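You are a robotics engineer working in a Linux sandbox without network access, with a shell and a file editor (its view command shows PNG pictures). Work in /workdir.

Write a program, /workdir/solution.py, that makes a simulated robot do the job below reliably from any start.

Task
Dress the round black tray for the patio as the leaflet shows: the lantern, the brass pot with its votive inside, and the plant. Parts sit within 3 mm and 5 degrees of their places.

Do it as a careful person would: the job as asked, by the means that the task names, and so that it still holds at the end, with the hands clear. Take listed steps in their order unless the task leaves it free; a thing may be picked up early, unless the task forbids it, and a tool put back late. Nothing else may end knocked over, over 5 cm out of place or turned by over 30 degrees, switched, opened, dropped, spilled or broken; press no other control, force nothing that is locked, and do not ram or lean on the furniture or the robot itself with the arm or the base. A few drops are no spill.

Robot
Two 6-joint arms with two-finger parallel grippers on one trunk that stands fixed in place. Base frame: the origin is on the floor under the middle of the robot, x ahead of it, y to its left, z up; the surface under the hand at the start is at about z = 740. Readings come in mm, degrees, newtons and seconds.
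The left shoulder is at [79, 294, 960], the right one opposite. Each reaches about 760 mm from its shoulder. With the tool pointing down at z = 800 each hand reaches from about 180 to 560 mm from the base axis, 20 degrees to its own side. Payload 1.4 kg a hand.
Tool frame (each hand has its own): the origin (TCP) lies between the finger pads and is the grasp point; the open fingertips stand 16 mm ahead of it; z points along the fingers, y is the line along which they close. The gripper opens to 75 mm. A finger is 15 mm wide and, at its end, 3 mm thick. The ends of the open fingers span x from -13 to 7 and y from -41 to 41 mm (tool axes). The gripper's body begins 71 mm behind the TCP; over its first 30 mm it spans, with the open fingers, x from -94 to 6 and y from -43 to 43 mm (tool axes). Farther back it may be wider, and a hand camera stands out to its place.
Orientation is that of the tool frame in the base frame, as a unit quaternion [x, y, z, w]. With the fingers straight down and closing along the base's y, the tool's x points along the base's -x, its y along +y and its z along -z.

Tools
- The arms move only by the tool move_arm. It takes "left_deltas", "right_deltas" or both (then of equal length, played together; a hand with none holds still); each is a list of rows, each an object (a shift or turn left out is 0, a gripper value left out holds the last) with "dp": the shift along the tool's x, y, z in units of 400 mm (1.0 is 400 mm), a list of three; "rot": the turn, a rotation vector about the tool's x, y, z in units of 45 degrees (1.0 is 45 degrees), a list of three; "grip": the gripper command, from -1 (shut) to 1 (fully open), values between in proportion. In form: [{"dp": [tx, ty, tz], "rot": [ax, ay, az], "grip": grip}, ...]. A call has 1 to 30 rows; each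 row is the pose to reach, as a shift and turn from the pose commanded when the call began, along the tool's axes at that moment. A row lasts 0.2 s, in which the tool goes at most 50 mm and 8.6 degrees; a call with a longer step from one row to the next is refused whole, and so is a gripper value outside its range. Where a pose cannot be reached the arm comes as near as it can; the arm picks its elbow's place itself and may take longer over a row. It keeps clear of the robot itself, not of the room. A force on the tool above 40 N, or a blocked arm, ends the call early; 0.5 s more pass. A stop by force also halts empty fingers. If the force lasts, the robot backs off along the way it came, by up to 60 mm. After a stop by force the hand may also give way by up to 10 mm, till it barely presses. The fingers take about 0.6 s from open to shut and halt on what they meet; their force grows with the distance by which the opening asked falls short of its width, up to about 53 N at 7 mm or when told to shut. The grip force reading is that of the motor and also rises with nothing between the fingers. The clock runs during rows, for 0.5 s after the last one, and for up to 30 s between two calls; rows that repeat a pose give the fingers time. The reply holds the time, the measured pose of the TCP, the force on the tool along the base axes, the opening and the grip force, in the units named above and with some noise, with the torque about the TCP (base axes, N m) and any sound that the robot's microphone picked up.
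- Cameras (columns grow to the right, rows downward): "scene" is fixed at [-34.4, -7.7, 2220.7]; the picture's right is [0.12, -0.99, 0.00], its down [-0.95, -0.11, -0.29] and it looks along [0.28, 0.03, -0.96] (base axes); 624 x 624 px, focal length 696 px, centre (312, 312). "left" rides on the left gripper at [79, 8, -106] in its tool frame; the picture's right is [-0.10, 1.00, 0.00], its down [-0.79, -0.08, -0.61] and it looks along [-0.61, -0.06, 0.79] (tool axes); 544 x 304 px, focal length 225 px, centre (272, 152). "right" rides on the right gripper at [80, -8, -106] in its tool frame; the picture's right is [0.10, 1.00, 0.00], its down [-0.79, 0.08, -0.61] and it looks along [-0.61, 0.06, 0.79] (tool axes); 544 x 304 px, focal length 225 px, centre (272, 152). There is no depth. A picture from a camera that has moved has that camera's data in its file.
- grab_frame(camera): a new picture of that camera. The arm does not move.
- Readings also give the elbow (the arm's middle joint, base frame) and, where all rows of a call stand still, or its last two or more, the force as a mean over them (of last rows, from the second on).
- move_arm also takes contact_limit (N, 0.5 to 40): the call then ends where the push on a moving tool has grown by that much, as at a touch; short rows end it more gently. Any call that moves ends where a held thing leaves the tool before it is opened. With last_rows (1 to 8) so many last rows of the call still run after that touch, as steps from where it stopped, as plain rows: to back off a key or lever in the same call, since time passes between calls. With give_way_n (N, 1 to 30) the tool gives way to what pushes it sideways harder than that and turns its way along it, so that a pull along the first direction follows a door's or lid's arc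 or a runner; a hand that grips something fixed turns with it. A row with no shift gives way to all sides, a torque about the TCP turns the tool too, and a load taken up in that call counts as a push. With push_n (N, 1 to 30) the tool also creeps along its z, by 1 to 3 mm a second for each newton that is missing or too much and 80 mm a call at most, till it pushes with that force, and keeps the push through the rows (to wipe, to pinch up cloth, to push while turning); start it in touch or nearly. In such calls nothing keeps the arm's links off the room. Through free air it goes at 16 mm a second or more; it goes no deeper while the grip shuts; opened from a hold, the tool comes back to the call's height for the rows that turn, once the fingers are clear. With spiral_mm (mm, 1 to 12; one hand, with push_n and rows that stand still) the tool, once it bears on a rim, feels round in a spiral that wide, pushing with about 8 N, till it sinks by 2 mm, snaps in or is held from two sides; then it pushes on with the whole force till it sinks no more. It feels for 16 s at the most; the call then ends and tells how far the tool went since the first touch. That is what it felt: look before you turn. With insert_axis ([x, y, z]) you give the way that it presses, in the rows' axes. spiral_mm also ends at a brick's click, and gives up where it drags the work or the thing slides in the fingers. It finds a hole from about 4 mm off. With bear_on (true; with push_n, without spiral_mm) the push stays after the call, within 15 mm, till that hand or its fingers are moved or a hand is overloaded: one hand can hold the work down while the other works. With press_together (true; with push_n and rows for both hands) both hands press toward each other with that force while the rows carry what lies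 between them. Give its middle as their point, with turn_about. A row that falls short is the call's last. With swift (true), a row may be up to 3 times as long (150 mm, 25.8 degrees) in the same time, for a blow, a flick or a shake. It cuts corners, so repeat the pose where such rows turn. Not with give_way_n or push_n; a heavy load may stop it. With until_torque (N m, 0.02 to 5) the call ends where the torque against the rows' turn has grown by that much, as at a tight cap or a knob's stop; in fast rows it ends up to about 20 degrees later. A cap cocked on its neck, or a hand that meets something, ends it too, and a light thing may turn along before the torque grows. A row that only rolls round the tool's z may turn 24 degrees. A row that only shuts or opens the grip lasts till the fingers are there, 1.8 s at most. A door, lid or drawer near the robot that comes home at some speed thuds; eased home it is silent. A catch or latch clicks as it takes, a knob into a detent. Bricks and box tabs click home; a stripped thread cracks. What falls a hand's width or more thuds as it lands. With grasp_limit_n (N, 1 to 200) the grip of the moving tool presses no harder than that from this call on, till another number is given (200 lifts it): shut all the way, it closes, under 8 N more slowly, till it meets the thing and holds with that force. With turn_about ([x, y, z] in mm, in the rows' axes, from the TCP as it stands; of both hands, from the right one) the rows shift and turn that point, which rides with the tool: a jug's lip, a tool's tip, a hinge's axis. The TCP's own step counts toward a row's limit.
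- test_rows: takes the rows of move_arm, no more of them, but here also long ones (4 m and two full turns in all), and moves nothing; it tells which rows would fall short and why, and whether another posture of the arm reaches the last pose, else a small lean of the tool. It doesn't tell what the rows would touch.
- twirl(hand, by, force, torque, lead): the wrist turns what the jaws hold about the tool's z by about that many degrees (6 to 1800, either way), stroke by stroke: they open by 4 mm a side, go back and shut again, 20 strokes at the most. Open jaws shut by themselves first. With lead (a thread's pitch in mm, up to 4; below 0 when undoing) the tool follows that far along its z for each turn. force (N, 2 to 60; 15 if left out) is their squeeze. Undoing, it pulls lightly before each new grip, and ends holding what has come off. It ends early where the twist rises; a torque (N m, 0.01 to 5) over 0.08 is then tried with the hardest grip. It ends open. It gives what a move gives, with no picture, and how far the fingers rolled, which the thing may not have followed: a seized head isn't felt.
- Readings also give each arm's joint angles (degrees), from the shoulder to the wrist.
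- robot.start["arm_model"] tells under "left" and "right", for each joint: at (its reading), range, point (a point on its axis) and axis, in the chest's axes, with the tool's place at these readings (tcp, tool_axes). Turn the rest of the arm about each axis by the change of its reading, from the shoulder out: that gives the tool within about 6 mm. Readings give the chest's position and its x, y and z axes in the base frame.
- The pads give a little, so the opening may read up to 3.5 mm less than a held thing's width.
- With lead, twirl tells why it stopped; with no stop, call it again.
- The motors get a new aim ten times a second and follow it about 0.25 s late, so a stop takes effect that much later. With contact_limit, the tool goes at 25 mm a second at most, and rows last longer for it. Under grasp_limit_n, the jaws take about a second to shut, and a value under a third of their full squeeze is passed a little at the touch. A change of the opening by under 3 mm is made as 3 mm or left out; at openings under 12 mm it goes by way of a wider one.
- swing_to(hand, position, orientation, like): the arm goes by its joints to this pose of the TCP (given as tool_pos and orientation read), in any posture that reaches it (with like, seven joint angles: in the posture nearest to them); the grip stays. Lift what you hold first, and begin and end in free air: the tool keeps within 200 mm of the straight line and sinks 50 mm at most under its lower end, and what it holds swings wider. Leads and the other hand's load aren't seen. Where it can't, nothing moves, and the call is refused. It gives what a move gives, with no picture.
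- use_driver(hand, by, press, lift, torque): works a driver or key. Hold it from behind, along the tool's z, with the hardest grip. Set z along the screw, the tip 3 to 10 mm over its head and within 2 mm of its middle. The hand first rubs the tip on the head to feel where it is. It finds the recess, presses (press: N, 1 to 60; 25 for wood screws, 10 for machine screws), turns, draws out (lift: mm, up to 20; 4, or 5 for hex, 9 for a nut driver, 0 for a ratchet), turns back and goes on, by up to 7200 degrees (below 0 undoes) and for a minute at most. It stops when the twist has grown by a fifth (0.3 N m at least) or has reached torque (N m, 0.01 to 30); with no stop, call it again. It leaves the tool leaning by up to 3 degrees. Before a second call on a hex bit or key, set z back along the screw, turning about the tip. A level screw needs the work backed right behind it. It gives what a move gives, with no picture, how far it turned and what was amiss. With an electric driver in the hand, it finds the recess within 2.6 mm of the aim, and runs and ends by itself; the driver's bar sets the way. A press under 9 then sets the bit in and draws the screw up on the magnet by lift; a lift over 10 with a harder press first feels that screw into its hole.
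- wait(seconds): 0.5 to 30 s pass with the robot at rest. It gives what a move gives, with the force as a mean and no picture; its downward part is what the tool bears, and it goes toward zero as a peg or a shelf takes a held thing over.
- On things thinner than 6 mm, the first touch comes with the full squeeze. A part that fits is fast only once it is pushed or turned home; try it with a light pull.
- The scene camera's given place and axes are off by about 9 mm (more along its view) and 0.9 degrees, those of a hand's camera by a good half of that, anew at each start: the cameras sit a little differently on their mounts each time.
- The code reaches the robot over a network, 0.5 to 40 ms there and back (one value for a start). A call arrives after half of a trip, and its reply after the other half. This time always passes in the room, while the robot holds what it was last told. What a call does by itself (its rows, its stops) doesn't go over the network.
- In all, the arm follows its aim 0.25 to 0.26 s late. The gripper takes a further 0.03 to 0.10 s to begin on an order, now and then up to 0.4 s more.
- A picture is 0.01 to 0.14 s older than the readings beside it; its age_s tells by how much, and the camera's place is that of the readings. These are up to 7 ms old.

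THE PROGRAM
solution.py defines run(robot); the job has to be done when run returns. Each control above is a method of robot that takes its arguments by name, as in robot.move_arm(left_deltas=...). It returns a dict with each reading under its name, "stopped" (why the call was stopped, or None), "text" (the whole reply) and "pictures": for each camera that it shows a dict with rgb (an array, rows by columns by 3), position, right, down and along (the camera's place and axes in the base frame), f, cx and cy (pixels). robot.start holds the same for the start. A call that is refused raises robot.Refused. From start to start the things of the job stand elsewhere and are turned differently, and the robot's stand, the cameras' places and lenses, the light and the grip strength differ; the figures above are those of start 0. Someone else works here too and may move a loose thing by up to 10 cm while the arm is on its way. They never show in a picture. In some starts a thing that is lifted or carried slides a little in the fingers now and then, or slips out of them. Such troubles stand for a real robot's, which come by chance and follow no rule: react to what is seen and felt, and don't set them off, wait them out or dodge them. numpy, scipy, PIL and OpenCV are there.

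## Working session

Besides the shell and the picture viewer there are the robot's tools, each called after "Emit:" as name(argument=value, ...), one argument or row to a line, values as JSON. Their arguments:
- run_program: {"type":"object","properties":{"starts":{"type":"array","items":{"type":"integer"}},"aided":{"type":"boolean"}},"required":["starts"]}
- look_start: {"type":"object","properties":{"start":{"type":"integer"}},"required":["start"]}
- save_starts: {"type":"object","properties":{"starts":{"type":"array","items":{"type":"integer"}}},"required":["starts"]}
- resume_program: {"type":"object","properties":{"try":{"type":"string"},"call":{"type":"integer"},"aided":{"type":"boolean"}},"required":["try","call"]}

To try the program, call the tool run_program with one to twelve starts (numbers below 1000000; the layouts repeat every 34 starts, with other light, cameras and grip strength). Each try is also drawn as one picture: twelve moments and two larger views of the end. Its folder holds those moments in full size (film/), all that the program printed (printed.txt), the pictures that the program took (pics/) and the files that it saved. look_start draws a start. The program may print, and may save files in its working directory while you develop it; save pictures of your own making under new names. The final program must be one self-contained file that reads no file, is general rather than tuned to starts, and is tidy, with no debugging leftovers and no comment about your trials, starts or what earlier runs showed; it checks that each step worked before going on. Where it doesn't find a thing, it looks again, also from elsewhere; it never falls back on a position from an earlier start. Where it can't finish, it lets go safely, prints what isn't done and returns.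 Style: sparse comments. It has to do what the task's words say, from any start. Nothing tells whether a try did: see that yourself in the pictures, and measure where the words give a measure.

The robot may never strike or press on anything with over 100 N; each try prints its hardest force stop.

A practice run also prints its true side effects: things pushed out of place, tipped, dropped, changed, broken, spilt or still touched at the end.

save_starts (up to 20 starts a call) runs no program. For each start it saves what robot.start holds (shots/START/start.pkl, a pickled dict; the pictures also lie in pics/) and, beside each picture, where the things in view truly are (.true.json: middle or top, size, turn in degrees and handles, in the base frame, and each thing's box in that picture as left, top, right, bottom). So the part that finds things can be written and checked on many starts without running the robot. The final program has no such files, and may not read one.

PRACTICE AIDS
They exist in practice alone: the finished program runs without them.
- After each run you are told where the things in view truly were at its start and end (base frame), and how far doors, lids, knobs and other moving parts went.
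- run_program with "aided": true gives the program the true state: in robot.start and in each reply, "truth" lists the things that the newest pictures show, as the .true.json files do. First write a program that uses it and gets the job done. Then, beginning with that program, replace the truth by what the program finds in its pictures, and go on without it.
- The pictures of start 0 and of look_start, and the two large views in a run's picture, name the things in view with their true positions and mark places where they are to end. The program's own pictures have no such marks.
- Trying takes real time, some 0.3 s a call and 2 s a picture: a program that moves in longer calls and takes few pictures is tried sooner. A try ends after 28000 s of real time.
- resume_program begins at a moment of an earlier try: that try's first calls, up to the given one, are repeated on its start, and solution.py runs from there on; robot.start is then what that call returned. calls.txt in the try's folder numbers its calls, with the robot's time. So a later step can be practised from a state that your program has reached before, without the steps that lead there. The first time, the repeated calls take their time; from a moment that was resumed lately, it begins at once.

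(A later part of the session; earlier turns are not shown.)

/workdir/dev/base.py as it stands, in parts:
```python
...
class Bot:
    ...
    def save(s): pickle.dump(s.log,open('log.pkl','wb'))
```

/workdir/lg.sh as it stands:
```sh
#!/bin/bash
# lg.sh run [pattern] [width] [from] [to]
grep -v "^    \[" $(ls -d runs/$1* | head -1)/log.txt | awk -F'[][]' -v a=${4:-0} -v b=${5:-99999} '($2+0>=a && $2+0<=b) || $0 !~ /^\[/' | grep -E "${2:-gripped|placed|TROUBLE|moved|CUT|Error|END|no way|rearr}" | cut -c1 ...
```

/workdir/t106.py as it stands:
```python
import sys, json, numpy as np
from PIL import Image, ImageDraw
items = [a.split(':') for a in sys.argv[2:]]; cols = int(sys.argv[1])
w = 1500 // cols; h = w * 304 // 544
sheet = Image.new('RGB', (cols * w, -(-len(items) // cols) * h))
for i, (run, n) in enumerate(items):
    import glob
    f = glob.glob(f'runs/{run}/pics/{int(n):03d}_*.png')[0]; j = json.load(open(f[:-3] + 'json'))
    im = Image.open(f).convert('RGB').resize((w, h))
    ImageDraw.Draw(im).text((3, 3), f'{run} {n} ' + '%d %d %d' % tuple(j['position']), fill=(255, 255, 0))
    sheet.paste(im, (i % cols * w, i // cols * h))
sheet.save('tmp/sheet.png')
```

```bash
cd /workdir; cat src/g_hands.py
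```

```text
# ---------------------------------------------------------------- handling

AROUND = spin(Z, np.arange(0, 360, 10) * RAD)


class Hold:
    """A way to hold a thing: tool poses in its frame, each with a cost, to be turned about its axis."""

    def __init__(self, grasps, width, depth, newtons, least=None, spare=26):
        self.grasps, self.width, self.depth, self.newtons = grasps, width, depth, newtons
        self.least, self.opening = least or max(width - 6, 1), min(width + spare, OPEN)


def upright_hold(wall, width, tips, top, newtons, blind=0.):
    """By a wall of this radius, or with 0 across the middle, from the height of the tips up to the top.

    blind: the cost of the flattest grasps, if they leave little of the thing in the camera's view.
    """
    grasps = []
    for pitch, side in itertools.product(np.array([-35, -25, -15, 0, 8, 16, 24, 32, 40, 48]) * RAD, (1, -1) if wall else (0,)):
        T = spin(Y, np.pi - pitch)
        pad = carry(T, subdivide(FINGER[:7] * [1, 0, 1], 1))
        lift = tips - pad[:, Z].min()
        inside = pad[pad[:, Z] + lift < top, X]
        middle = (inside.min() + inside.max()) / 2 + .37 * (top - tips) * max(pitch, 0) if wall else carry(T, np.array([[-1., 0, 7]]))[0, X]
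        grasps.append((shift(-middle, side * wall, lift) @ T, ((pitch - 13 * RAD) / (30 * RAD)) ** 2 + blind * (pitch > 36 * RAD)))
    return Hold(grasps, width, top - tips, newtons)


def slanted(height, slant, deep=6):
    """A grasp across the axis, with the fingers at this angle to it."""
    return shift(z=height) @ spin(Y, np.pi - slant * RAD) @ shift(1, 0, -deep)


def lying_hold(height, width, newtons):
    slants = 42, 48, 54, 62, 75, 90, 110, 126, 135
    return Hold([(slanted(height, side * slant, 7), 0) for slant in slants for side in (1, -1)], width, 30, newtons, spare=22)


HOLDS = {'planter': upright_hold(53.7, 5.2, 80.5, 97, 200), 'pot': upright_hold(50.5, 4, 38, 61.5, 200),
         'sleeve': upright_hold(51.1, 5.8, 124, 149.5, 200, 6), 'lantern base': upright_hold(0, 56.4, 10.5, 27.5, 35),
         'votive': upright_hold(0, 40, 21, 43.5, 20), 'candle': upright_hold(0, 46, 52, 90, 25),
         'pot lid': upright_hold(0, 16, 29, 44.5, 35), 'lantern lid': upright_hold(0, 22, 27.5, 42.5, 35),
         'sprig': Hold([(slanted(70 + slant / 3, slant), (slant - 48) / 16) for slant in (48, 55, 62, 69, 76)], 37, 34, 8, 27, 27)}
BY_LEAVES = Hold([(slanted(height + 6 * (slant < 50), side * slant), abs(slant - 90) / 40 + abs(height - 100) / 4)
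                  for height in (100, 112) for slant in (90, 70, 110, 56, 130, 48, 42, 37, 141) for side in (1, -1)], 37, 34, 8, 27, 27)
BY_STEM = Hold([(slanted(max(height - less, 9), side * slant, 8), 1 + abs(slant - 90) / 40 + less / 15) for less in (0, 18, 37)
                for height, slant in ((32, 90), (42, 108), (22, 72), (46, 122), (14, 55), (46, 134), (12, 45), (46, 145), (10, 36), (46, 157))
                if less < height for side in (1, -1)], 7, 16, 15, 2, 22)
ASKEW = Hold([(slanted(height, side * slant, deep) @ spin(Z, skew * RAD), dislike + abs(skew) / 6)
              for skew in (0, 12, -12, 24, -24, 42, -42) for height, deep, dislike in ((106, 8, 3), (102, 14, 4.5), (110, 15, 8), (118, 8, 15))
              for slant in (36, 42, 48, 55, 64, 78) for side in (1, -1)], 37, 30, 8, 22, 33)
TURNING = {'sprig': (BY_LEAVES, BY_STEM, ASKEW), 'votive': [lying_hold(24, 40, 20)], 'candle': [lying_hold(50, 46, 25)]}


class Seat:
    """Where a part belongs: on its host, so far down inside a rim, and to be brought in from so high.

    root: the seat on the tray that it stands over.
    """

    def __init__(self, host, offset, depth=0., clear=0., root=None, leeway=1.):
        self.host, self.offset, self.depth, self.hover = host, np.array(offset), depth, max(clear + 14, depth + 32)
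        self.root, self.leeway = root or self, leeway + .3 * bool(depth)

    def spot(self):
        return self.host.spot() + (self.host.pose()[:3, :3] @ self.offset if self.host.name == 'planter' else self.offset)

    def target(self):
        """The spot to aim at: within its play, toward where the plan has it."""
        off = (self.root.spot() - self.spot()) * [1, 1, 0]
        return self.spot() + off / max(1.4, norm(off))

    def holds(self, sprig):
        return sprig.T is not None and norm(sprig.spot() - self.spot()) < 6 and sprig.tilt() < 10 * RAD

    def miss(self, thing):
        """How far a thing is beside and above its seat."""
        off = thing.spot() - self.spot()
        dbg('over', thing.name, off, thing.tilt() / RAD)
        return norm(off[:2]), off[Z]


class Hands(Planner):
    """Picking parts up and setting them down."""

    def __init__(self, robot):
        super().__init__(robot)
        self.seats, self.placed = {}, {}

    def stack(self, seat):
        """The parts that have been placed over the same spot of the tray, from the bottom up."""
        return [thing for thing, its in self.placed.items() if its.root is seat.root]

    def sighted(self, view, thing, least=.5):
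        fit = view.fits.get(thing)
        if thing in self.sprigs and (not fit or fit.count < 28):
            return self.leafy(view, thing)
        return bool(fit and fit.match > least)

    @staticmethod
    def backed(tools, way, up=UP):
        """Tool poses drawn back this far, as near to a direction as the plane of the fingers allows."""
        across = tools[..., :3, 1]
        return pose(tools[..., :3, :3], tools[..., :3, 3] + way * unit(up - across * (across @ up)[..., None]))

    @staticmethod
    def way_in(thing):
        """The direction that the fingers come from: along the axis of a thing that is held by its wall."""
        return UP if thing.name in TURNING else thing.pose()[:3, 2]

    def headroom(self, thing):
        """How far a part has to rise to come out of its seat, if it is in there."""
        seat = self.seats.get(thing.name)
        if not (seat and seat.depth and seat.host.T is not None):
            return 0
        off = thing.spot() - seat.spot()
        return np.clip(seat.hover - off[Z], 0, seat.hover) if norm(off[:2]) < 30 else 0

    def stand_cost(self, arm, tools, rise, opening, thing, up=UP, extra=0., limit=None):
        """How awkward it is to come down to each of these tool poses. After setbacks, chance has a say.

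        With a limit, only the best pose is sought, and only if it costs less than that.
        """
        q = arm.solve(self.backed(tools, np.array([0, rise / 2, rise])[:, None, None], up))
        least = np.where(within(q, 2 * RAD).all(0) & (tools[:, Z, Z] < .1), self.strain(q[0]) + .7 * self.strain(q[2]), np.inf)
        least += extra + .7 * min(self.setbacks, 3) * (self.random.random(len(least)) + self.random.random())
        order, cost = np.argsort(least)[:np.isfinite(least).sum()], np.full(len(least), np.inf)
        order = order[(carry(tools[order], hand_dots(opening))[..., Z] - HAND_RADII).min(1) > TABLE]
        for k in np.split(order, range(40, len(order), 40)) if len(order) else ():
            if limit is not None and least[k[0]] + .2 > min(limit, cost.min()):
                break
            room = self.clearance(arm, q[:, k], opening, [thing], TABLE, True).min(0)
            cost[k] = least[k] + np.where(room > 1.5, np.maximum(1 - room / 20, 0) ** 2 * 5, np.inf)
        return cost

    def take_cost(self, arm, thing, hold, grasp, limit=None):
        """How awkward a grasp is from each side, counting also what would hide the thing from the camera."""
        tools, rise = thing.pose() @ AROUND @ grasp, max(hold.depth + 25, self.headroom(thing))
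        sight = carry(tools, np.outer([.25, .4, .55, .7, .85], arm.lens()[:3, 3]))
        hidden = np.min([shape.distance(carry(inverse(T), sight)) for shape, T in self.bodies([thing])], (0, 2)) < 3
        return self.stand_cost(arm, tools, rise, hold.opening, thing, self.way_in(thing), 4. * hidden, limit)

    def seat_cost(self, arm, thing, seat, grasp):
        hold = HOLDS[thing.name]
        tools = shift(*seat.spot()) @ AROUND @ grasp
        unsteady = 3 * np.nan_to_num(np.maximum(1 - (arm.solve(tools)[:, 2] - STRETCHED) / (35 * RAD), 0)) ** 2
        return tools, self.stand_cost(arm, tools, max(seat.hover, hold.depth + 12), hold.width + 10, thing, extra=unsteady)

    def choose(self, thing, seat, arms):
        """The cost, arm and grasp of the best way to take a thing that also suits its seat, if it has one."""
        hold, options = HOLDS[thing.name], [(np.inf, None, None)]
        for arm, (grasp, dislike) in itertools.product(arms, hold.grasps):
            cost = self.take_cost(arm, thing, hold, grasp) + dislike
            if seat and np.isfinite(cost).any():
                leaving = self.seat_cost(arm, thing, seat, grasp)[1]
                cost += 1.5 * (np.tile(leaving.reshape(4, -1).min(0), 4) if thing is self.planter else leaving.min())
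            options.append((cost.min(), arm, AROUND[cost.argmin()] @ grasp))
        cost, arm, grasp = min(options, key=lambda option: option[0])
        dbg('choose', thing.name, arm and arm.name, cost, 'pitch', arm and np.arccos(-grasp[2, 2]) / RAD)
        return cost, arm, grasp

    def way_out(self, arm):
        """The shift that takes the gripped thing off its place: straight up, unless something hangs over it."""
        if arm.held not in self.sprigs or arm.held.tilt() < 45 * RAD:
            return UP * (45 if arm.held in self.sprigs else max(self.headroom(arm.held), 24))
        ways = np.vstack([[0, 0, 30], circle(75, 8, np.arange(0, 360, 20) * RAD)])
        q = np.nan_to_num([arm.solve(shift(*share * ways.T) @ arm.tool()) for share in (.2, .4, .6, .8, 1)])
        room = np.where(within(q).all(0), self.clearance(arm, q, floor=TABLE - 30), -99)
        return ways[0 if room[-1, 0] > min(8, room[0, 0] + 5) else np.argmax(np.minimum(room, 25).mean(0) + room.min(0))]

    def take(self, arm, thing, hold, grasp):
        """Grips a thing and lifts it, making sure at each stage that it is still there."""
        start, up = thing.pose(), self.way_in(thing)
        socketed = thing in self.sprigs and thing.tilt() < 8 * RAD

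        def goal():
            return (upright(thing.pose()) if socketed else thing.pose()) @ grasp

        def confirm(least):
            if not self.sighted(self.look(arm, thing), thing, least - .03 * self.setbacks) or norm(thing.spot() - start[:3, 3]) > 20:
                thing.missed += 1
                raise Trouble(f'the {thing.name} is not where it was')

        self.park(self.other(arm))
        self.go(arm, arm.solve(self.backed(goal(), hold.depth + 25, up)), hold.opening)
        arm.hold = hold
        for way in (hold.depth + 4, 0):
            confirm(.45)
            arm.glide(self.backed(goal(), way, up), 3.)
        thing.shaded = True
        for allowed in (1.5, 2.5, 3.5, 5) if socketed else (4, 5, 6, 7 + self.setbacks):
            confirm(.35)
            dbg('at grasp', gap(arm.tool(), goal()) / sigmas(1, 1))
            if norm(gap(arm.tool(), goal())[:3]) < allowed:
                break
            arm.glide(goal(), touching=True)
        else:
            raise Trouble(f'the fingers are not around the {thing.name}')
        arm.grip(0, hold.newtons)
        dbg('gripped', thing.name, arm.width)
        tool = arm.tool()
        skew = np.cross(tool[:3, 1], thing.T[:3, 2]) * (tool[:3, 1] @ thing.T[:3, 2]) * (hold is ASKEW or socketed)
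        thing.nudge(lever((thing.spot() - tool[:3, 3]) * (not socketed)) @ np.r_[0, 0, 0, skew])
        thing.loosen((2, 2, .7), np.array([1.5, 1.5, 3]) + abs(skew) / RAD / 3, tool[:3, 3])
        for below in self.stack(self.seats[thing.name]) if self.headroom(thing) else ():
            below.loosen((1.5, 1.5, 0))
        self.look(arm, thing)
        if not arm.grips():
            raise Trouble(f'the {thing.name} is not in the fingers')
        thing.hand_to(arm)
        arm.glide(shift(*self.way_out(arm)) @ arm.tool(), 3., touching=True)
        self.check_load(arm, .6, 2)
        dbg('lifted', thing.name, arm.width, gap(thing.T, inverse(grasp)) / sigmas(1, 1))

    def check_load(self, arm, mm, degrees, *others, eye=None):
        """Looks how the held thing lies in the fingers now."""
        thing = arm.held
        thing.loosen((mm, mm, mm + .5), degrees)
        self.look(eye or arm, *others, thing)
        if not arm.grips() or thing.missed > 1:
            raise Trouble(f'the {thing.name} has slipped')
        for other in others:
            if other.missed > 1:
                raise Trouble(f'the {other.name} is not where it was')

    def aim(self, arm, tool, spot):
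        """The tool pose near this one in which the held thing stands upright on a spot."""
        R = upright(tool @ arm.held.T)[:3, :3]
        if arm.held is self.planter:
            R = turn([0, 0, -wrap(np.arctan2(R[1, 0], R[0, 0]), np.pi / 2)]) @ R
        return pose(R, spot) @ inverse(arm.held.T)

    def approaches(self, arm, seat):
        """Tool poses for setting the held thing down, the best first."""
        tools, cost = self.seat_cost(arm, arm.held, seat, inverse(arm.held.T))
        cost += .1 * np.nan_to_num(abs(arm.solve(tools) - arm.q)[:, 5])
        if arm.held is self.planter and seat.leeway < 5:
            cost[np.arange(len(cost)) % 9 > 0] = np.inf
        if not np.isfinite(cost).any():
            raise Trouble(f'the {arm.held.name} cannot be brought to its place')
        return tools[np.argsort(cost)[:np.isfinite(cost).sum()]]

    def second_opinion(self, arm, seat, bearings=(None,)):
        """Has the other hand look at the held part from the side. False if it finds no place to look from."""
        thing, watcher, seen = arm.held, self.other(arm), False
        for bearing in bearings:
            try:
                self.view_from(watcher, thing.spot() + [0, 0, 5], 190 + thing.shape.height / 2, 55,
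                               bearing=bearing, row=80, through=[thing, *self.stack(seat)])
            except Trouble:
                continue
            self.check_load(arm, 1.5 * (not seen), 2 * (not seen), seat.host, eye=watcher)
            seat.miss(thing)  # dbg
            seen = True
        return seen

    def lower(self, arm, seat):
        """Brings the held part down on its seat, again and again until it sits right.

        The aim learns from misses: in the air (drift), on the seat's rim (shy) and inside it (lead).
        The other hand watches the foot of the tall sleeve all the way.
        """
        thing, tool, watcher, watched = arm.held, self.approaches(arm, seat)[0], self.other(arm), False
        drift, shy, lead = np.zeros((3, 3))

        def move(height):
            above = thing.spot()[Z] - seat.spot()[Z]
            touching = min(height, above) < seat.depth + 1.5
            if touching and height > max(above, seat.depth):
                arm.glide(shift(z=height + 3 - above) @ arm.tool(), touching=True)
            spot = seat.target() - drift - (shy if height > 0 else lead)
            arm.glide(self.aim(arm, tool, spot + [0, 0, height]), touching=height < seat.depth + 1.5)
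            for other in self.stack(seat) if touching else ():
                other.loosen((.8, .8, 0))
            self.check_load(arm, .2, .5, seat.host)
            if watched:
                self.check_load(arm, 0, 0, seat.host, eye=watcher)
            seat.miss(thing)  # dbg
            off = thing.spot() - seat.target() + shy * (height > 0)
            if height > seat.depth or not seat.depth:
                drift[:2] = np.clip(drift[:2] + .35 * np.clip(off[:2], -2, 2), -2.5, 2.5)
            elif off[Z] > seat.depth - 2.5:
                shy[:2] = np.clip(shy[:2] + .7 * off[:2] / max(norm(off[:2]), 1), -1.3, 1.3)
            elif height < 0:
                lead[:2] = np.clip(lead[:2] + .55 * np.clip(off[:2], -2, 2), -1.6, 1.6)
            dbg('aim', drift[:2], shy[:2], lead[:2], level=2)
            return norm(off[:2]), off[Z]

        self.go(arm, arm.solve(shift(z=seat.hover) @ tool))
        self.check_load(arm, .3, .7, seat.host)
        for attempt in range(8):
            if seat.depth and attempt in {'pot lid': (0, 2, 4), 'sleeve': ()}.get(thing.name, (1, 3)):
                move(seat.hover)
                self.second_opinion(arm, seat)
                self.park(watcher)
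            if attempt == 0 or seat.depth:
                move(seat.depth + 16)
            if thing.name == 'sleeve' and attempt % 2 == 0:
                watched = self.second_opinion(arm, seat, watcher.side * np.roll([165, 85], attempt // 2) * RAD)
            for more in (0, .3, .6, .9) if seat.depth else (1.5, 3):
                if move(seat.depth + 6)[0] < 1 + more:
                    break
            if seat.depth > 12 and move(seat.depth - 6)[1] > seat.depth - 2.5:
                continue
            beside, above = move(-1.5)
            if above > 1.5 and beside < seat.leeway:
                beside, above = move(-3)
            if beside < seat.leeway + .1 * attempt and above < 3 and thing.tilt() < 3 * RAD:
                return
        raise Trouble(f'the {thing.name} does not go into its place')

    def let_go(self, arm):
        """Opens the fingers and draws them clear."""
        thing, hold = arm.held, arm.hold
        if thing:
            thing.hand_to(None)
        arm.grip(min(hold.width + 13, OPEN) if thing else hold.opening)
        if thing:
            thing.loosen(1.5, 1.5)
        arm.hold = None
        arm.glide(self.backed(arm.tool(), hold.depth + 12, self.way_in(thing) if thing else UP), 4.)

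    def sink(self, arm):
        """Lowers the held thing straight down, as far as there is room."""
        tools = shift(z=-np.arange(0, 240, 1.5)) @ arm.tool()
        q = arm.solve(tools)
        free = within(q, -RAD) & (self.clearance(arm, np.nan_to_num(q)) > -1)
        arm.glide(tools[max(free.argmin() - 1, 0)], touching=True)

    def free_spots(self, arm, thing, avoid=None):
        """Places on the table where a part has room to stand, the best first."""
        x, y = grid(np.arange(-60, 260, 40.), arm.side * np.arange(230, 480, 40.))
        spots = self.tray.spot() + np.c_[x, y, 0 * x]
        room = np.min([shape.distance(carry(inverse(T), spots + [0, 0, 10])) for shape, T in self.solids([thing])], 0) - thing.shape.radius
        worth = np.minimum(room, 70) - .05 * norm(spots - thing.spot(), axis=1)
        if avoid:
            worth += .3 * np.minimum(norm(spots - avoid.spot(), axis=1), 300)
        order = np.argsort(-worth)
        return spots[order[room[order] > 12]]

    def set_aside(self, arm, avoid=None):
        """Stands the held part on a free stretch of the table. False if the arm cannot."""
        for spot in self.free_spots(arm, arm.held, avoid):
            seat = Seat(self.tray, spot - self.tray.spot(), leeway=10)
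            if self.seat_cost(arm, arm.held, seat, inverse(arm.held.T))[1].min() < 9 + min(self.setbacks, 3):
                tool = self.approaches(arm, seat)[0]
                self.go(arm, arm.solve(self.aim(arm, tool, spot + [0, 0, 25])))
                self.check_load(arm, .5, 1)
                arm.glide(self.aim(arm, tool, spot - [0, 0, 2]), touching=True)
                thing = arm.held
                self.let_go(arm)
                self.rest(thing, self.tray, seat.spot, 100.)
                self.look(arm, thing)
                return True
        return False

    def beds(self, arm, thing):
        """Free places on the table to lay a thing, those from which it is easily set upright first, and their costs."""
        x, y, heading = grid(np.arange(-120, 200, 40.), arm.side * np.arange(210, 460, 40.), np.arange(0, 360, 20) * RAD)
        beds = shift(*(self.tray.spot() + np.c_[x, y, 0 * x]).T) @ spin(Z, heading) @ thing.shape.on_side
        skin = carry(beds, thing.shape.skin)
        room = np.min([shape.distance(carry(inverse(T), skin)).min(1) for shape, T in self.solids([thing])], 0)
        beds, room = beds[room > 15], room[room > 15]
        grasp = HOLDS['sprig'].grasps[1][0] if thing in self.sprigs else TURNING.get(thing.name, [HOLDS[thing.name]])[0].grasps[2][0]
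        cost = np.minimum(self.stand_cost(arm, beds @ grasp, 60, OPEN, thing), 10) + 3 * np.maximum(1 - room / 50, 0)
        return beds[np.argsort(cost)], np.sort(cost)

    def laying(self, arm, thing, hold, grasp, beds, costs, limit):
        """The cost and tool pose of the best way to lay a thing down with this grasp, or to let it go just over the table."""
        tools = (beds[:, None] @ AROUND[::2] @ grasp).reshape(-1, 4, 4)
        extra = costs.repeat(len(AROUND) // 2) + 4 * tools[:, Z, Y] ** 2
        for lift in 0, 10:
            cost = self.stand_cost(arm, shift(z=lift) @ tools, hold.depth + 20, hold.width + 14, thing, extra=extra + lift / 3, limit=limit)
            if np.isfinite(cost).any():
                return cost.min(), shift(z=lift) @ tools[cost.argmin()]
        return np.inf, None

    def rearrangement(self, arm, thing):
        """The cost, hold and grasp of the best way to stand a part up, or to lay a thing out better, or at least nearer."""
        beds, costs = self.beds(arm, thing)
        upright = (shift(*self.free_spots(arm, thing)[:24].T)[:, None] @ AROUND[::2]).reshape(-1, 4, 4)
        best = np.inf, None, None
        for hold in TURNING.get(thing.name, [HOLDS[thing.name]]):
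            for grasp, dislike in hold.grasps:
                if dislike > best[0]:
                    continue
                taking = self.take_cost(arm, thing, hold, grasp, best[0] - dislike) + dislike
                left = best[0] - taking.min() if np.isfinite(taking).any() else 0
                if left > 0:
                    putting = min(self.laying(arm, thing, hold, grasp, beds[:60], costs[:60], min(left, 12))[0], 12)
                    if thing not in self.sprigs:
                        putting = self.stand_cost(arm, upright @ grasp, 40, hold.opening, thing, limit=8).min(initial=putting + 8)
                    if putting < left:
                        best = taking.min() + putting, hold, AROUND[taking.argmin()] @ grasp
        return best

    def lay_down(self, arm):
        """Lays the held thing on a free stretch of the table."""
        thing, grasp = arm.held, inverse(arm.held.T)
        grasp = spin(Z, -np.arctan2(-grasp[X, Y], grasp[Y, Y])) @ grasp
        beds, costs = self.beds(arm, thing)
        tool = self.laying(arm, thing, arm.hold, grasp, beds[:400], costs[:400], np.inf)[1]
        if tool is None:
            raise Trouble(f'there is no free place for the {thing.name}')
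        swings = arm.hold is BY_STEM  # the leaves may sink, and must not catch on anything
        self.go(arm, arm.solve(shift(z=25) @ tool), level=TABLE + 150 * swings)
        self.check_load(arm, 1, 2)
        self.sink(arm)
        self.let_go(arm)
        thing.loosen((8, 8, 3), (2, 2, 3))
        self.look(arm, thing)

    def put_down(self, arm, avoid=None):
        if self.headroom(arm.held) > 10:
            arm.glide(shift(z=self.headroom(arm.held)) @ arm.tool(), 3., touching=True)
        if arm.held not in self.sprigs and self.set_aside(arm, avoid):
            return
        if arm.held.name not in TURNING:
            raise Trouble(f'there is no free place for the {arm.held.name}')
        self.lay_down(arm)
```

```bash
cd /workdir; ./lg.sh 035_start350 '.' 190 1158 1170 | head -60; echo ...;  ./lg.sh 035_start350 '.' 190 1281 1345 | grep -v "^\[.*choose" | head -90; python t106.py 3 035_start350:1161 035_start350:1165 035_start350:1167 035_start350:1192 035_start350:1194 035_start350:1223 035_start350:1225 035_start350:1309 035_start350:1311; ls runs/035_start350/ | grep -E "v1(1[5-9]|2|3)" | tr '\n' ' '
```

```text
[1159] look 541 right sprg:40/100 blok:113/100
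[1159]      | sprig true [ 649 -483  762] t90 y104 err [23.1  5.3  0.8] t89.2
[1161] look 542 right sprg:28/96 blok:101/94 sprg:18/83
[1161]      | sprig true [ 649 -483  762] t90 y104 err [23.   5.3  0.8] t89.3
[1161] rearrange 2.06 37 False
[1163] look 543 right sprg:20/90
[1163]      | sprig true [ 649 -483  762] t90 y104 err [23.   5.3  0.9] t89.2
[1163] leafy [0.93 0.   0.26 0.  ]
[1165] look 544 right sprg:20/90
[1165]      | sprig true [ 649 -483  762] t90 y104 err [23.1  5.3  0.9] t89.2
[1165] leafy [0.93 0.8  0.4  0.77]
[1167] look 545 right sprg:29/3 sprg:20/75
[1167]      | sprig true [ 649 -483  762] t90 y104 err [23.1  5.3  0.9] t89.2
[1167] TROUBLE Trouble('the sprig is not where it was')
...
[1281] look 596 right sprg:28/96 blok:102/97 sprg:15/93
[1281]      | sprig true [ 649 -483  762] t90 y104 err [23.6  5.3  1.1] t89.9
[1281] rearrange 5.28 7 False
[1283] look 597 right sprg:24/62 blok:63/95 leat:22/100 sprg:16/88
[1283]      | sprig true [ 649 -483  762] t90 y104 err [23.5  5.5  1.3] t89.8
[1283] leafy [0.93 0.91 0.4  0.27]
[1285] look 598 right sprg:22/41 blok:66/82 leat:21/100 sprg:16/50
[1285]      | sprig true [ 649 -483  762] t90 y104 err [23.4  5.6  1.5] t89.8
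[1285] leafy [0.93 0.85 0.55 0.53]
[1287] look 599 right sprg:14/36 blok:41/95 leat:21/100
[1287]      | sprig true [ 649 -483  762] t90 y104 err [23.4  5.6  1.5] t89.8
[1287] leafy [0.84 0.84 0.86 0.64]
[1287] at grasp [ 1.07 -0.53 -0.46 -0.11 -0.11  0.14]
[1289] gripped sprig 5.3
[1290] look 600 right blok:41/29 leat:21/100
[1290]      | sprig true [ 651 -484  762] t90 y104 err [21.4  6.6  1.6] t89.8
[1292] look 601 right blok:62/89 leat:21/100 sprg:16/81
[1292]      | sprig true [ 652 -484  796] t90 y104 err [21.2  6.   0.8] t89.6
[1292] lifted sprig 5.3 [ 0.62  1.04 -0.84 -0.04  0.1   0.19]
[1295] look 602 right blok:106/87 slee:16/56 sprg:14/14
[1295]      | sprig true [ 318 -359  785] t90 y130 err [20.7  2.5  0.9] t90.1
[1299] look 603 right sprg:16/62 blok:106/97 sprg:14/43
[1299]      | sprig true [ 321 -361  762] t90 y130 err [20.1  0.8  1.3] t90.2
[1301] look 604 right sprg:22/100 tray:60/87 blok:72/100 potd:35/51 pott:15/53
[1301]      | sprig true [ 321 -361  762] t90 y130 err [22.2  3.8 -2. ] t91.2
[1301] leafy [0.93 0.88 0.   0.  ]
[1303] look 605 right sprg:21/100 tray:60/57 blok:66/100 potd:36/58 pott:15/47
[1303]      | sprig true [ 321 -361  762] t90 y130 err [21.9  3.4 -1.4] t90.9
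[1303] leafy [0.93 0.86 0.   0.  ]
[1305] look 606 right sprg:26/100 tray:29/93 blok:75/100 plar:80/95
[1305]      | sprig true [ 321 -361  762] t90 y130 err [22.7  4.1 -1.9] t90.7
[1305] leafy [0.93 0.85 0.   0.  ]
[1307] look 607 right sprg:38/100 blok:59/100
[1307]      | sprig true [ 321 -361  762] t90 y130 err [22.5  4.  -1.7] t90.7
[1309] look 608 right sprg:38/97 blok:40/100
[1309]      | sprig true [ 321 -361  762] t90 y130 err [22.5  3.9 -1.8] t90.8
[1311] look 609 right sprg:38/18
[1311]      | sprig true [ 321 -361  762] t90 y130 err [22.5  3.9 -1.8] t90.8
[1311] TROUBLE Trouble('the sprig is not where it was')
[1316] look 610 right tray:27/93 leat:56/98 plar:104/88 sprg:24/83
[1318] look 611 right tray:65/95 leat:77/96 plar:113/95 slee:17/94
[1320] look 612 right blok:105/98 sprg:18/83
[1322] look 613 right blok:134/100 sprg:20/85
[1324] look 614 right tray:56/100 leat:27/100 blok:72/100 plar:34/82
[1326] look 615 right tray:20/100 blok:120/100 sprg:28/100
[1328] look 616 right blok:39/100
[1330] look 617 right tray:86/97 leat:18/100 land:169/88 potd:102/96 plar:115/98 pott:25/56 lane:25/80 slee:75/59
[1332] look 618 right tray:77/97 potd:30/97 land:84/92 plar:189/98 slee:29/34
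[1332] sprig [ 342.82 -358.47  763.  ] [0.76 0.65 0.  ] 1.11
[1332] sprig [ 786.61 -223.26  763.  ] [0.96 0.27 0.  ] 1.01
[1334] look 619 right sprg:35/100 blok:47/100
[1334]      | sprig true [ 321 -361  762] t90 y130 err [22.7  3.5  0.9] t90.0
[1336] look 620 right sprg:38/100 blok:47/100
[1336]      | sprig true [ 321 -361  762] t90 y130 err [22.7  3.3  1.1] t89.8
[1338] look 621 right sprg:44/95 blok:80/100
[1338]      | sprig true [ 321 -361  762] t90 y130 err [22.8  3.6  1.2] t89.8
[1340] look 622 right sprg:48/92 blok:57/100
[1340]      | sprig true [ 321 -361  762] t90 y130 err [22.9  3.6  1.1] t89.8
[1342] look 623 right sprg:45/80 blok:21/100
[1342]      | sprig true [ 321 -361  762] t90 y130 err [22.9  3.6  1.1] t89.8
[1342] at grasp [ 1.44  0.47 -0.09 -0.06 -0.19  0.01]
[1345] gripped sprig 37.2
v115.jpg v1151.jpg v1153.jpg v1155.jpg v1159.jpg v1161.jpg v1163.jpg v1165.jpg v1167.jpg v1172.jpg v1174.jpg v1176.jpg v1178.jpg v118.jpg v1180.jpg v1182.jpg v1184.jpg v1186.jpg v1188.jpg v1190.jpg v1192.jpg v1194.jpg v1199.jpg v120.jpg v1201.jpg v1203.jpg v1205.jpg v1207.jpg v1209.jpg v1211.jpg v1213.jpg v1215.jpg v1217.jpg v1219.jpg v122.jpg v1221.jpg v1223.jpg v1225.jpg v1230.jpg v1232.jpg v1234.jpg v1236.jpg v1238.jpg v124.jpg v1240.jpg v1242.jpg v1244.jpg v1246.jpg v1248.jpg v1250.jpg v1252.jpg v1254.jpg v1256.jpg v126.jpg v1261.jpg v1263.jpg v1265.jpg v1267.jpg v1269.jpg v1271.jpg v1273.jpg v1275.jpg v1277.jpg v1279.jpg v128.jpg v1281.jpg v1283.jpg v1285.jpg v1287.jpg v1290.jpg v1292.jpg v1295.jpg v1299.jpg v130.jpg v1301.jpg v1303.jpg v1305.jpg v1307.jpg v1309.jpg v1311.jpg v1316.jpg v1318.jpg v132.jpg v1320.jpg v1322.jpg v1324.jpg v1326.jpg v1328.jpg v1330.jpg v1332.jpg v1334.jpg v1336.jpg v1338.jpg v1340.jpg v1342.jpg v1346.jpg v1348.jpg v135.jpg v1351.jpg v1354.jpg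 v1356.jpg v1358.jpg v1360.jpg v1362.jpg v1364.jpg v1366.jpg v1368.jpg v137.jpg v1373.jpg v1375.jpg v1377.jpg v1379.jpg v1384.jpg v1386.jpg v1388.jpg v1390.jpg v1392.jpg v1396.jpg v1398.jpg Traceback (most recent call last):
  File "/workdir/t106.py", line 8, in <module>
    f = glob.glob(f'runs/{run}/pics/{int(n):03d}_*.png')[0]; j = json.load(open(f[:-3] + 'json'))
        ~~~~~~~~~~~~~~~~~~~~~~~~~~~~~~~~~~~~~~~~~~~~~~~~^^^
IndexError: list index out of range
```

```bash
cd /workdir; python - <<'E'
from PIL import Image
ims=[Image.open(f'runs/035_start350/v{n}.jpg') for n in (1165,1167,1192,1194,1309,1311)]
w,h=ims[0].size
print(w,h)
S=Image.new('RGB',(2*w,3*h))
for k,i in enumerate(ims): S.paste(i,((k%2)*w,(k//2)*h))
S=S.resize((1400,int(1400*3*h/(2*w))))
S.save('tmp/sheet.png')
E
cat src/e_scene.py
```

```text
1088 608


# ---------------------------------------------------------------- the scene

SLIDES = (.8, (1, 1, 3), 2), (.8, (2, 2, 13), 3), (.5, (7, 7, 9), 10)
SHOVES = (.62, (5, 5, .3), (.3, .3, 4)), (.62, (12, 12, 1), (1, 1, 10))
SPRIG_RESTS = (23, [0]), (63, [0]), (45, [-20, 20, 40]), (107, [90]), (130, [0, 30, 60])
SPRIG_PROBES = np.array(
    [(r, z, 0) for r, z in ((0, 72), (0, 86), (0, 101), (0, 116), (0, 130), (12, 85), (-12, 85), (13, 102), (-13, 102), (11, 119), (-11, 119))]
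    + [(0, z, 1) for z in (4, 12, 20, 28, 36, 44, 52)]
    + [(r, z, 2) for r, z in ((28, 85), (-28, 85), (28, 115), (-28, 115), (0, 145), (14, 141), (-14, 141))]
    + [(r, z, 3) for r, z in ((0, -6), (9, 15), (-9, 15), (9, 35), (-9, 35), (12, 54), (-12, 54))], float)
SLAB = Shape([(-152, 0), (152, 0), (152, 68), (-152, 68)], depth=1040), shift(z=829)
PROP = Shape([(0, 0), (193, 0), (134, 265)], depth=250)
BOARD = np.array([(20, -210, 40), (20, 210, 40), (134, 210, 265), (134, -210, 265)], float)
TRUNK = Shape([(-130, 0), (50, 0), (50, 550), (-130, 550)], depth=280), shift(z=890)


class Scene:
    """All that is known about the arms and the things, and the ways to learn more by looking."""

    def __init__(self, robot):
        self.robot, self.belief = robot, Belief()
        self.left, self.right = self.arms = [Arm(self, name) for name in ('left', 'right')]
        self.parts = {name: Thing(self.belief, name) for name in SHAPES if name not in ('hand', 'sprig')}
        self.sprigs = [Thing(self.belief, 'sprig') for _ in HOLES]
        self.tray, self.planter, self.leaflet, self.block = (self.parts[name] for name in ('tray', 'planter', 'leaflet', 'block'))
        self.wood, self.setbacks = {}, 0
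        self.random = np.random.default_rng(0)

    def known(self):
        return [thing for thing in [*self.parts.values(), *self.sprigs] if thing.T is not None]

    def bodies(self, ignore=()):
        """Shapes and poses of the things and of the robot's stand."""
        things = [thing for thing in self.known() if thing not in ignore]
        return [(thing.shape, thing.pose()) for thing in things] + [(PROP, self.leaflet.T)] * (self.leaflet in things) + [SLAB]

    def other(self, arm):
        return self.right if arm is self.left else self.left

    def look(self, arm, *first):
        """Takes a picture and refines all estimates by it."""
        picture = self.robot.grab_frame(camera=arm.name)['pictures'][arm.name]
        axes = Rotation.from_matrix(np.transpose([picture[k] for k in ('right', 'down', 'along')])).as_matrix()
        arm.moved(joints_for(arm.shoulder, pose(axes, picture['position']) @ inverse(arm.mount)))
        view = View(picture['rgb'], arm)
        dbg_view(self, view, 'before', first)
        if arm.hand_looks < 4 and arm.width > OPEN - 1 and not arm.held:
            self.see_hand(view)
        view.mask_hand()
        view.mask_arm(self.other(arm))
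        eye = arm.camera()[:3, 3]
        rest = sorted(self.known(), key=lambda thing: norm(thing.spot() - eye) / thing.shape.radius ** .5)
        for thing in [*first, *(thing for thing in rest if thing not in first)]:
            self.track(view, thing, thing in first or thing.missed > 0)
        view.camera, view.q, view.lash = arm.camera(), arm.q, arm.lash
        dbg_view(self, view, 'after', first)
        return view

    def absorb(self, fit, relative, blur):
        H = np.linalg.solve(np.eye(6) + fit.H * blur ** 2, fit.H)

        def measure():
            T, J = relative()
            return gap(fit.T, T) + fit.rest, J

        self.belief.fuse(measure, H)

    def rest(self, thing, host, spot, play):
        """Takes into account that a thing stands flat on a spot of its host, within some play."""
        def measure():
            left = np.r_[spot() - thing.spot(), np.cross(thing.pose()[:3, 2], [0, 0, 1])]
            return left, thing.jacobian() - lever(thing.spot() - host.spot()) @ host.jacobian() * [[1], [1], [1], [0], [0], [0]]

        self.belief.fuse(measure, np.diag(sigmas((play, play, .6), (.3, .3, 1e3)) ** -2))

    def see_hand(self, view):
        arm = view.arm

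        def relative():
            lens, J = arm.lens(), np.zeros((6, len(self.belief.P)))
            J[:, arm.index[LENS]] = -both(lens).T @ lever(-lens[:3, 3])
            return inverse(lens), J

        T, J = relative()
        fit = view.fit(SHAPES['hand'], T, J @ self.belief.P @ J.T)
        dbg('hand', arm.name, fit and (fit.count, round(fit.match, 2)))
        if fit and fit.match > .6:
            self.absorb(fit, relative, sigmas(.25, .25))
            arm.hand_looks += 1

    def relative(self, arm, thing):
        """A thing's pose as an arm's camera sees it, and how that depends on the estimates."""
        camera = arm.camera()
        return inverse(camera) @ thing.pose(), both(camera).T @ (thing.jacobian() - arm.jacobian(thing.spot(), True))

    def in_front(self, arm, thing):
        back = inverse(arm.camera())
        return [(shape, back @ T) for shape, T in self.bodies([thing])]

    def covered(self, thing):
        """Whether a part as wide as it stands or hangs close over it, and shades its edges."""
        offsets = [other.spot() - thing.spot() for other in self.parts.values()
                   if other is not thing and other.T is not None and -8 < other.shape.radius - thing.shape.radius < 40]
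        return not thing.holder and any(norm(off[:2]) < 20 and -2 < off[Z] < thing.shape.height + 12 for off in offsets)

    def track(self, view, thing, follow=False):
        """Refines the estimates by one thing's outline. follow: also if it has moved a little."""
        arm = view.arm
        T, J = self.relative(arm, thing)
        if norm(T[:3, 3]) > 700 or not len(view.visible(thing.shape, T)):
            return None
        S, others = J @ self.belief.P @ J.T, self.in_front(arm, thing)
        faded, lattice = thing.shape.fades if thing.shaded else None, thing.name == 'sleeve'
        if lattice and thing.holder is self.other(arm):
            faded, follow = PALE, False  # from the side, any of its rows may pass for its foot
        fit, moved = view.fit(thing.shape, T, S, others, faded), None
        if lattice and thing.holder is arm and fit and fit.count < 130:
            return None  # a glimpse of it fits in too many ways
        axes = both(arm.camera())
        for content, *slip in (SLIDES if thing.holder else SHOVES) if follow and fit and fit.count >= 24 else ():
            if fit.match < content / (1 + (thing is self.tray)):
                again = view.fit(thing.shape, T, S + axes.T @ thing.spread(*slip) @ axes, others, faded)
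                sure = .85 if fit.count < 60 and self.covered(thing) else .6
                if again and again.match > max(sure, fit.match + (1 - content) / 2 + 3 / fit.count) and again.count > .7 * fit.count:
                    dbg('moved', thing.name, fit.match, again.match, gap(again.T, fit.T) / sigmas(1, 1))
                    fit, moved = again, slip
        for slide in (-8, 8, -16, 16) if follow and thing.shape.tip and fit and fit.count >= 20 and fit.match < .8 else ():
            slip = 4 * abs(thing.pose()[:3, 2]), 0
            again = view.fit(thing.shape, T @ shift(z=slide), S + axes.T @ thing.spread(*slip) @ axes, others)
            if again and again.match > max(.87, fit.match + .12 + 2 / fit.count) and again.count > .9 * fit.count:
                dbg('moved along', slide, fit.count, fit.match, again.count, again.match, gap(again.T, fit.T) / sigmas(1, 1))
                fit, moved = again, (4 * slip[0] + 1, 1)
        if moved:
            thing.loosen(*moved)
        view.fits[thing] = fit
        if fit and fit.match > .45:
            self.absorb(fit, lambda: self.relative(arm, thing), sigmas((.2, .2, .4), .35))
            thing.missed = 0
        elif fit and fit.count >= 30 and fit.match < .25 and not self.covered(thing):
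            thing.missed += 1
        return fit

    def revisit(self, views, thing):
        """Tracks a newly found thing in earlier pictures."""
        for view in views:
            arm = view.arm
            now = arm.q, arm.lash
            arm.moved(view.q)
            arm.lash = view.lash
            self.track(view, thing)
            view.camera = arm.camera()
            arm.moved(now[0])
            arm.lash = now[1]

    def colours(self, view):
        if not hasattr(view, 'masks'):
            view.masks = view.colours(self.wood.get(view.arm, 235 * WOOD))
        return view.masks

    def learn_wood(self, views):
        """The table's colour in an arm's camera, taken from around the tray."""
        found = []
        for view in views:
            ring = carry(inverse(view.camera), self.tray.spot() + circle(185, 0, np.arange(0, 6.28, .02)))
            found.extend(sample(view.rgb, pixels(ring))[view.shows(ring)])
            vars(view).pop('masks', None)
        found = np.array(found, float)
        self.wood[views[0].arm] = np.median(found[found[:, 0] > 1.4 * found[:, 2]], axis=0)

    def candidates(self, views, shape, xs, ys, z, yaws, blur, lying):
        """The likeliest poses of a shape on a grid of places, best first."""
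        x, y = grid(xs, ys)
        spots = np.c_[x, y, z + 0 * x]
        posture, marks, eye = np.eye(4), shape.paint, np.array([200., 0, 400] if yaws is None else [0, 0, 500.])
        if lying:
            posture, marks = shape.on_side, [(.6 * shape.radius, shape.radius, marks[0][2])]
            eye = np.array([-2 * shape.height, 0, shape.height / 2])
        painted, seen = np.zeros((2, len(marks) or 1, len(x)))
        for view, (k, (r, height, colour)) in itertools.product(views, enumerate(marks)):
            ring = circle(r, height, np.arange(8) * np.pi / 4)
            points = carry(inverse(view.camera), spots[:, None] + ring)
            seen[k] += view.shows(points).mean(1)
            painted[k] += (sample(self.colours(view)[colour], pixels(points), cv2.INTER_NEAREST) * (points[..., Z] > 25)).mean(1)
        paint = (painted / (seen + .15) + .05).prod(0) ** (1 / len(painted)) if marks else 1 + 0 * x
        for thing in self.known():
            if thing.name not in ('tray', 'sprig') and not thing.holder and (z == TABLE or lying):
                paint *= thing.shape.distance(carry(inverse(thing.T), spots + [0, 0, 2])) > max(shape.radius - 25, 8 if lying else -9)
        chosen = np.argsort(-paint)[:min((paint > .25).sum(), 2000 if lying else 16000)]
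        sums, edges = np.zeros((2, len(chosen), 1 if yaws is None else len(yaws))), shape.sketch(eye)
        for view, k in itertools.product(views, range(sums.shape[2])):
            sight = view.camera[:3, 3] - spots[chosen]
            facing = np.arctan2(sight[:, Y], sight[:, X]) if yaws is None else yaws[k]
            poses = inverse(view.camera) @ shift(*spots[chosen].T) @ spin(Z, facing) @ posture
            ahead = (abs(pixels(poses[:, :3, 3]) - CENTRE) < CENTRE + shape.span * FOCAL / 150).all(1) | (shape.span > 150)
            if ahead.any():
                sums[:, ahead, k] += np.clip(400 / norm(sight[ahead], axis=1), 0, 1) ** 2 * view.score(edges, poses[ahead], blur)
        scores, found = sums[0] / (sums[1] + .4) * paint[chosen, None], []
        for i in np.argsort(-scores.max(1)):
            if all(norm(spots[chosen[i]] - T[:3, 3]) > 20 for T in found):
                found.append(shift(*spots[chosen[i]]) @ spin(Z, 0 if yaws is None else yaws[scores[i].argmax()]))
                dbg('  cand', spots[chosen[i]], round(scores[i].max(), 2), round(paint[chosen[i]], 2), level=2)
                if len(found) == 4:
                    break
        return [T @ spin(Z, half_turn) @ posture for T in found for half_turn in (0, np.pi)[:1 + lying]]

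    def turn_planter(self, views, T):
        """The planter's pose, turned so that its holes lie on those in the pictures."""
        poses = T @ spin(Z, np.arange(0, 90, 3) * RAD)
        dots = np.vstack([hole + circle(r, 0, np.arange(8) * np.pi / 4) for hole in HOLES for r in (3, 6)])
        total = 0
        for view in views:
            points = carry(inverse(view.camera) @ poses, dots)
            light = view.lab[..., 0]
            rough = abs(cv2.GaussianBlur(light, (0, 0), .6) - cv2.GaussianBlur(light, (0, 0), 2.5))
            clear = ~SHAPES['planter'].hides(carry(poses, dots).reshape(-1, 3) - T[:3, 3], view.camera[:3, 3] - T[:3, 3], 6., 3.)
            total = total + (np.minimum(sample(rough, pixels(points)), 8) * view.shows(points) * clear.reshape(len(poses), -1)).sum(1)
        return poses[np.argmax(total)]

    def find(self, thing, views, z=TABLE, near=None, reach=170, lying=False, lean=0.):
        """Searches pictures for a thing: standing, leaning by about so many degrees or lying. True if it was found."""
        xs, ys, yaws, blur, doubt = np.arange(130, 860, 4.), np.arange(-660, 720, 4.), None, 1.5, 5
        if lying:
            yaws, blur = np.arange(0, 180, 12) * RAD, 2
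        elif thing is self.tray:
            xs, ys, blur, doubt = np.arange(200, 640, 8.), np.arange(-260, 340, 8.), 4, 20
        elif thing is self.leaflet:
            x, y, _ = self.tray.spot()
            xs, ys, yaws, blur = x + np.arange(160, 330, 5.), y + np.arange(-240, 240, 7.), np.arange(-18, 19, 2) * RAD, 2
        elif thing.name == 'block':
            yaws, blur = np.arange(0, 90, 9) * RAD, 2
        if near is not None:
            xs, ys = xs[abs(xs - near[X]) < reach], ys[abs(ys - near[Y]) < reach]
        thing.T, thing.holder, best = None, None, (0, None)
        sigma = sigmas((doubt, doubt, doubt / 2 + lean / 2), (doubt / 8 + lean, doubt / 8 + lean, 3 + 4 * lying))
        for T in self.candidates(views, thing.shape, xs, ys, z, yaws, blur, lying):
            if thing is self.planter and not lying:
                T = self.turn_planter(views, T)
            good, count = 0, 12
            for view in views:
                back = inverse(view.camera)
                S = both(back) * sigma ** 2 @ both(back).T
                others = [(shape, back @ there) for shape, there in self.bodies()]
                fit = norm((back @ T)[:3, 3]) < 700 and view.fit(thing.shape, back @ T, S, others)
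                if fit:
                    good, count = good + fit.match * fit.count, count + fit.count
            dbg('  try', thing.name, T[:3, 3], round(good / count, 2), count, level=2)
            merit = (good / count - .5) * (count if lying else 1)
            if merit > best[0] + .1 * (best[1] is not None):
                best = merit, T
        if best[1] is not None:
            thing.put(best[1], sigma if lying or lean else sigmas((doubt, doubt, .15), (.1, .1, 5 * (thing is not self.tray))))
            self.revisit(sorted(views, key=lambda view: norm(view.camera[:3, 3] - thing.spot())), thing)
        dbg('find', thing.name, thing.T is not None and thing.spot(), round(best[0], 2))
        return thing.T is not None

    def greenery(self, view):
        """How green each pixel is, and the height of what may hide a sprig there."""
        rgb = cv2.GaussianBlur(np.float32(view.rgb), (0, 0), .8) * np.float32(WOOD / self.wood[view.arm])
        red, green, blue = cv2.split(rgb)
        excess = (green - np.maximum(red, blue)) / (green + red + .03)
        cover = np.where(view.free > 0, 0, 2000).astype(np.float32)
        back = inverse(view.camera)
        for shape, T in self.bodies([self.tray, *self.sprigs]):
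            points = carry(T, subdivide(BOARD[[0, 1, 2, 3, 0]], 20) if shape is self.leaflet.shape else shape.skin)
            seen = carry(back, points)
            seen = seen[seen[:, Z] > 15]
            if len(seen) > 2 and shape is not PROP:
                inside = cv2.fillConvexPoly(np.zeros_like(view.free), cv2.convexHull(np.int32(pixels(seen))), 1)
                cover = np.maximum(cover, np.float32(inside * points[:, Z].max()))
                excess -= inside * (.08 * (shape is self.planter.shape) + (shape is self.leaflet.shape))
        return np.clip((excess - .03) / .09, 0, 1) * view.free, cover

    @staticmethod
    def sprig_shares(maps, middles, axes):
        """The green share of the leaves, the stem and beside each, given the leaves' middle and the way the top points."""
        total, weight = np.zeros((2, 4, len(middles)))
        for view, (green, cover) in maps:
            eye = view.camera[:3, 3]
            across = unit(np.cross(axes, eye - middles))
            points = middles[:, None] + SPRIG_PROBES[:, :1] * across[:, None] + (SPRIG_PROBES[:, 1:2] - LEAVES) * axes[:, None]
            seen = carry(inverse(view.camera), points)
            uv = pixels(seen)
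            value = sample(green, uv)
            counts = view.shows(seen) & ((value > .5) | (sample(cover, uv, cv2.INTER_NEAREST) < points[..., Z]))
            near = np.clip(400 / norm(eye - middles, axis=1), 0, 1.3) ** 2
            for k in range(4):
                group = SPRIG_PROBES[:, 2] == k
                total[k] += near * (value * counts)[:, group].mean(1)
                weight[k] += near * counts[:, group].mean(1)
        return total / (weight + .12)

    def leafy(self, view, sprig):
        T = sprig.pose()
        shares = self.sprig_shares([(view, self.greenery(view))], (T @ [0, 0, LEAVES, 1])[None, :3], T[None, :3, 2])
        dbg('leafy', shares[:, 0])
        return shares[0, 0] > .55

    def sprig_score(self, maps, middles, axes):
        """How well sprigs fit the pictures. One that does not lie flat on the table needs something to rest on."""
        leaves, stem, by_leaves, by_stem = self.sprig_shares(maps, middles, axes)
        points = middles + np.array([0, 40, 70, 95])[:, None, None] * -axes
        room = np.min([shape.distance(carry(inverse(T), points)) for shape, T in self.bodies([self.leaflet, *self.sprigs])], 0)
        propped = (room[0] < 30) | (room[1:].min(0) < 10)
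        raised = np.maximum(abs(middles[:, Z] - TABLE - 23), 80 * abs(axes[:, Z]))
        sunk = np.maximum(np.maximum(TABLE + 2 - points[3, :, Z], TABLE + 20 - points[0, :, Z]), np.minimum(16 - room[0], 20))
        return (leaves * (.6 + .6 * stem - .35 * by_stem - .3 * by_leaves)
                - np.clip(.015 * (raised - 3), 0, np.where(propped, .06, .4)) - .015 * np.maximum(sunk, 0))

    def socket(self, sprig, near):
        """Takes a sprig to stand in the hole of the block or the planter that is close to this point. False if there is none."""
        for host, holes in (self.block, SOCKETS), (self.planter, HOLES):
            for foot in holes - [0, 0, SPRIG_DEPTH] if host.T is not None else ():
                def spot():
                    return (host.pose() @ np.r_[foot, 1])[:3]

                if norm((spot() - near)[:2]) < 22:
                    sprig.put(shift(*spot()), sigmas(8, 3))
                    self.rest(sprig, host, spot, .7)
                    sprig.loosen(0, 2)
                    return True
        return False

    def find_sprigs(self, views, sprigs):
        """Searches pictures for these sprigs; those that do not show become unknown."""
        maps = [(view, self.greenery(view)) for view in views]
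        random = np.random.default_rng(0)
        x, y = grid(np.arange(130, 870, 7.), np.arange(-700, 330, 7.))

        def erase(sprig):
            for view, (green, cover) in maps:
                seen = carry(inverse(view.camera) @ sprig.pose(), sprig.shape.skin * [1.1, 1.1, 1])
                for part in (seen[sprig.shape.skin[:, Z] > 60], seen[sprig.shape.skin[:, Z] < 65]):
                    if part[:, Z].min() > 15:
                        hull = cv2.convexHull(np.int32(pixels(part)))
                        cv2.fillConvexPoly(green, hull, 0)
                        cv2.fillConvexPoly(cover, hull, 2000)

        def likeliest(height, rises):
            spots, total, weight = np.c_[x, y, TABLE + height + 0 * x], 0, .3
            for view, (green, cover) in maps:
                seen = carry(inverse(view.camera), spots)
                value = sample(cv2.blur(green, (7, 7)), pixels(seen))
                counts = view.shows(seen) & ((value > .4) | (sample(cover, pixels(seen), cv2.INTER_NEAREST) < spots[:, Z]))
                total, weight = total + value * counts, weight + counts
            heading, rise = grid(np.arange(0, 360, 8 if rises != [90] else 360) * RAD, np.array(rises) * RAD)
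            middles = spots[np.argsort(-total / weight)[:240]][random.permutation(240)[:150 // len(rises)]].repeat(len(rise), 0)
            axes = np.tile(circle(np.cos(rise), np.sin(rise), heading), (len(middles) // len(rise), 1))
            free = [1, 1, rises != [0]]
            for mm, share, keep in ((5, .12, 25), (3, .07, 10), (1.5, .03, 3)):
                best = np.argsort(-self.sprig_score(maps, middles, axes))[:keep].repeat(600 // keep)
                middles = middles[best] + random.normal(size=(len(best), 3)) * mm * free
                axes = unit(axes[best] + random.normal(size=(len(best), 3)) * share * free)
            scores = self.sprig_score(maps, middles, axes)
            return scores.max(), middles[scores.argmax()], axes[scores.argmax()]

        for sprig in self.sprigs:
            if sprig in sprigs:
                sprig.T = sprig.holder = None
            elif sprig.T is not None:
                erase(sprig)
        for sprig in sprigs:
            score, middle, axis = max((likeliest(*rest) for rest in SPRIG_RESTS), key=lambda found: found[0])
            dbg('sprig', middle - 32 * axis, axis, score)
            if score < .5:
                return
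            if axis[Z] < .9 or not self.socket(sprig, middle):
                sprig.put(along(axis, middle - LEAVES * axis), sigmas((4, 4, 2), (1.5, 1.5, 3)) if abs(axis[Z]) < .01 else sigmas(4, 3))
            self.revisit(views, sprig)
            erase(sprig)
```

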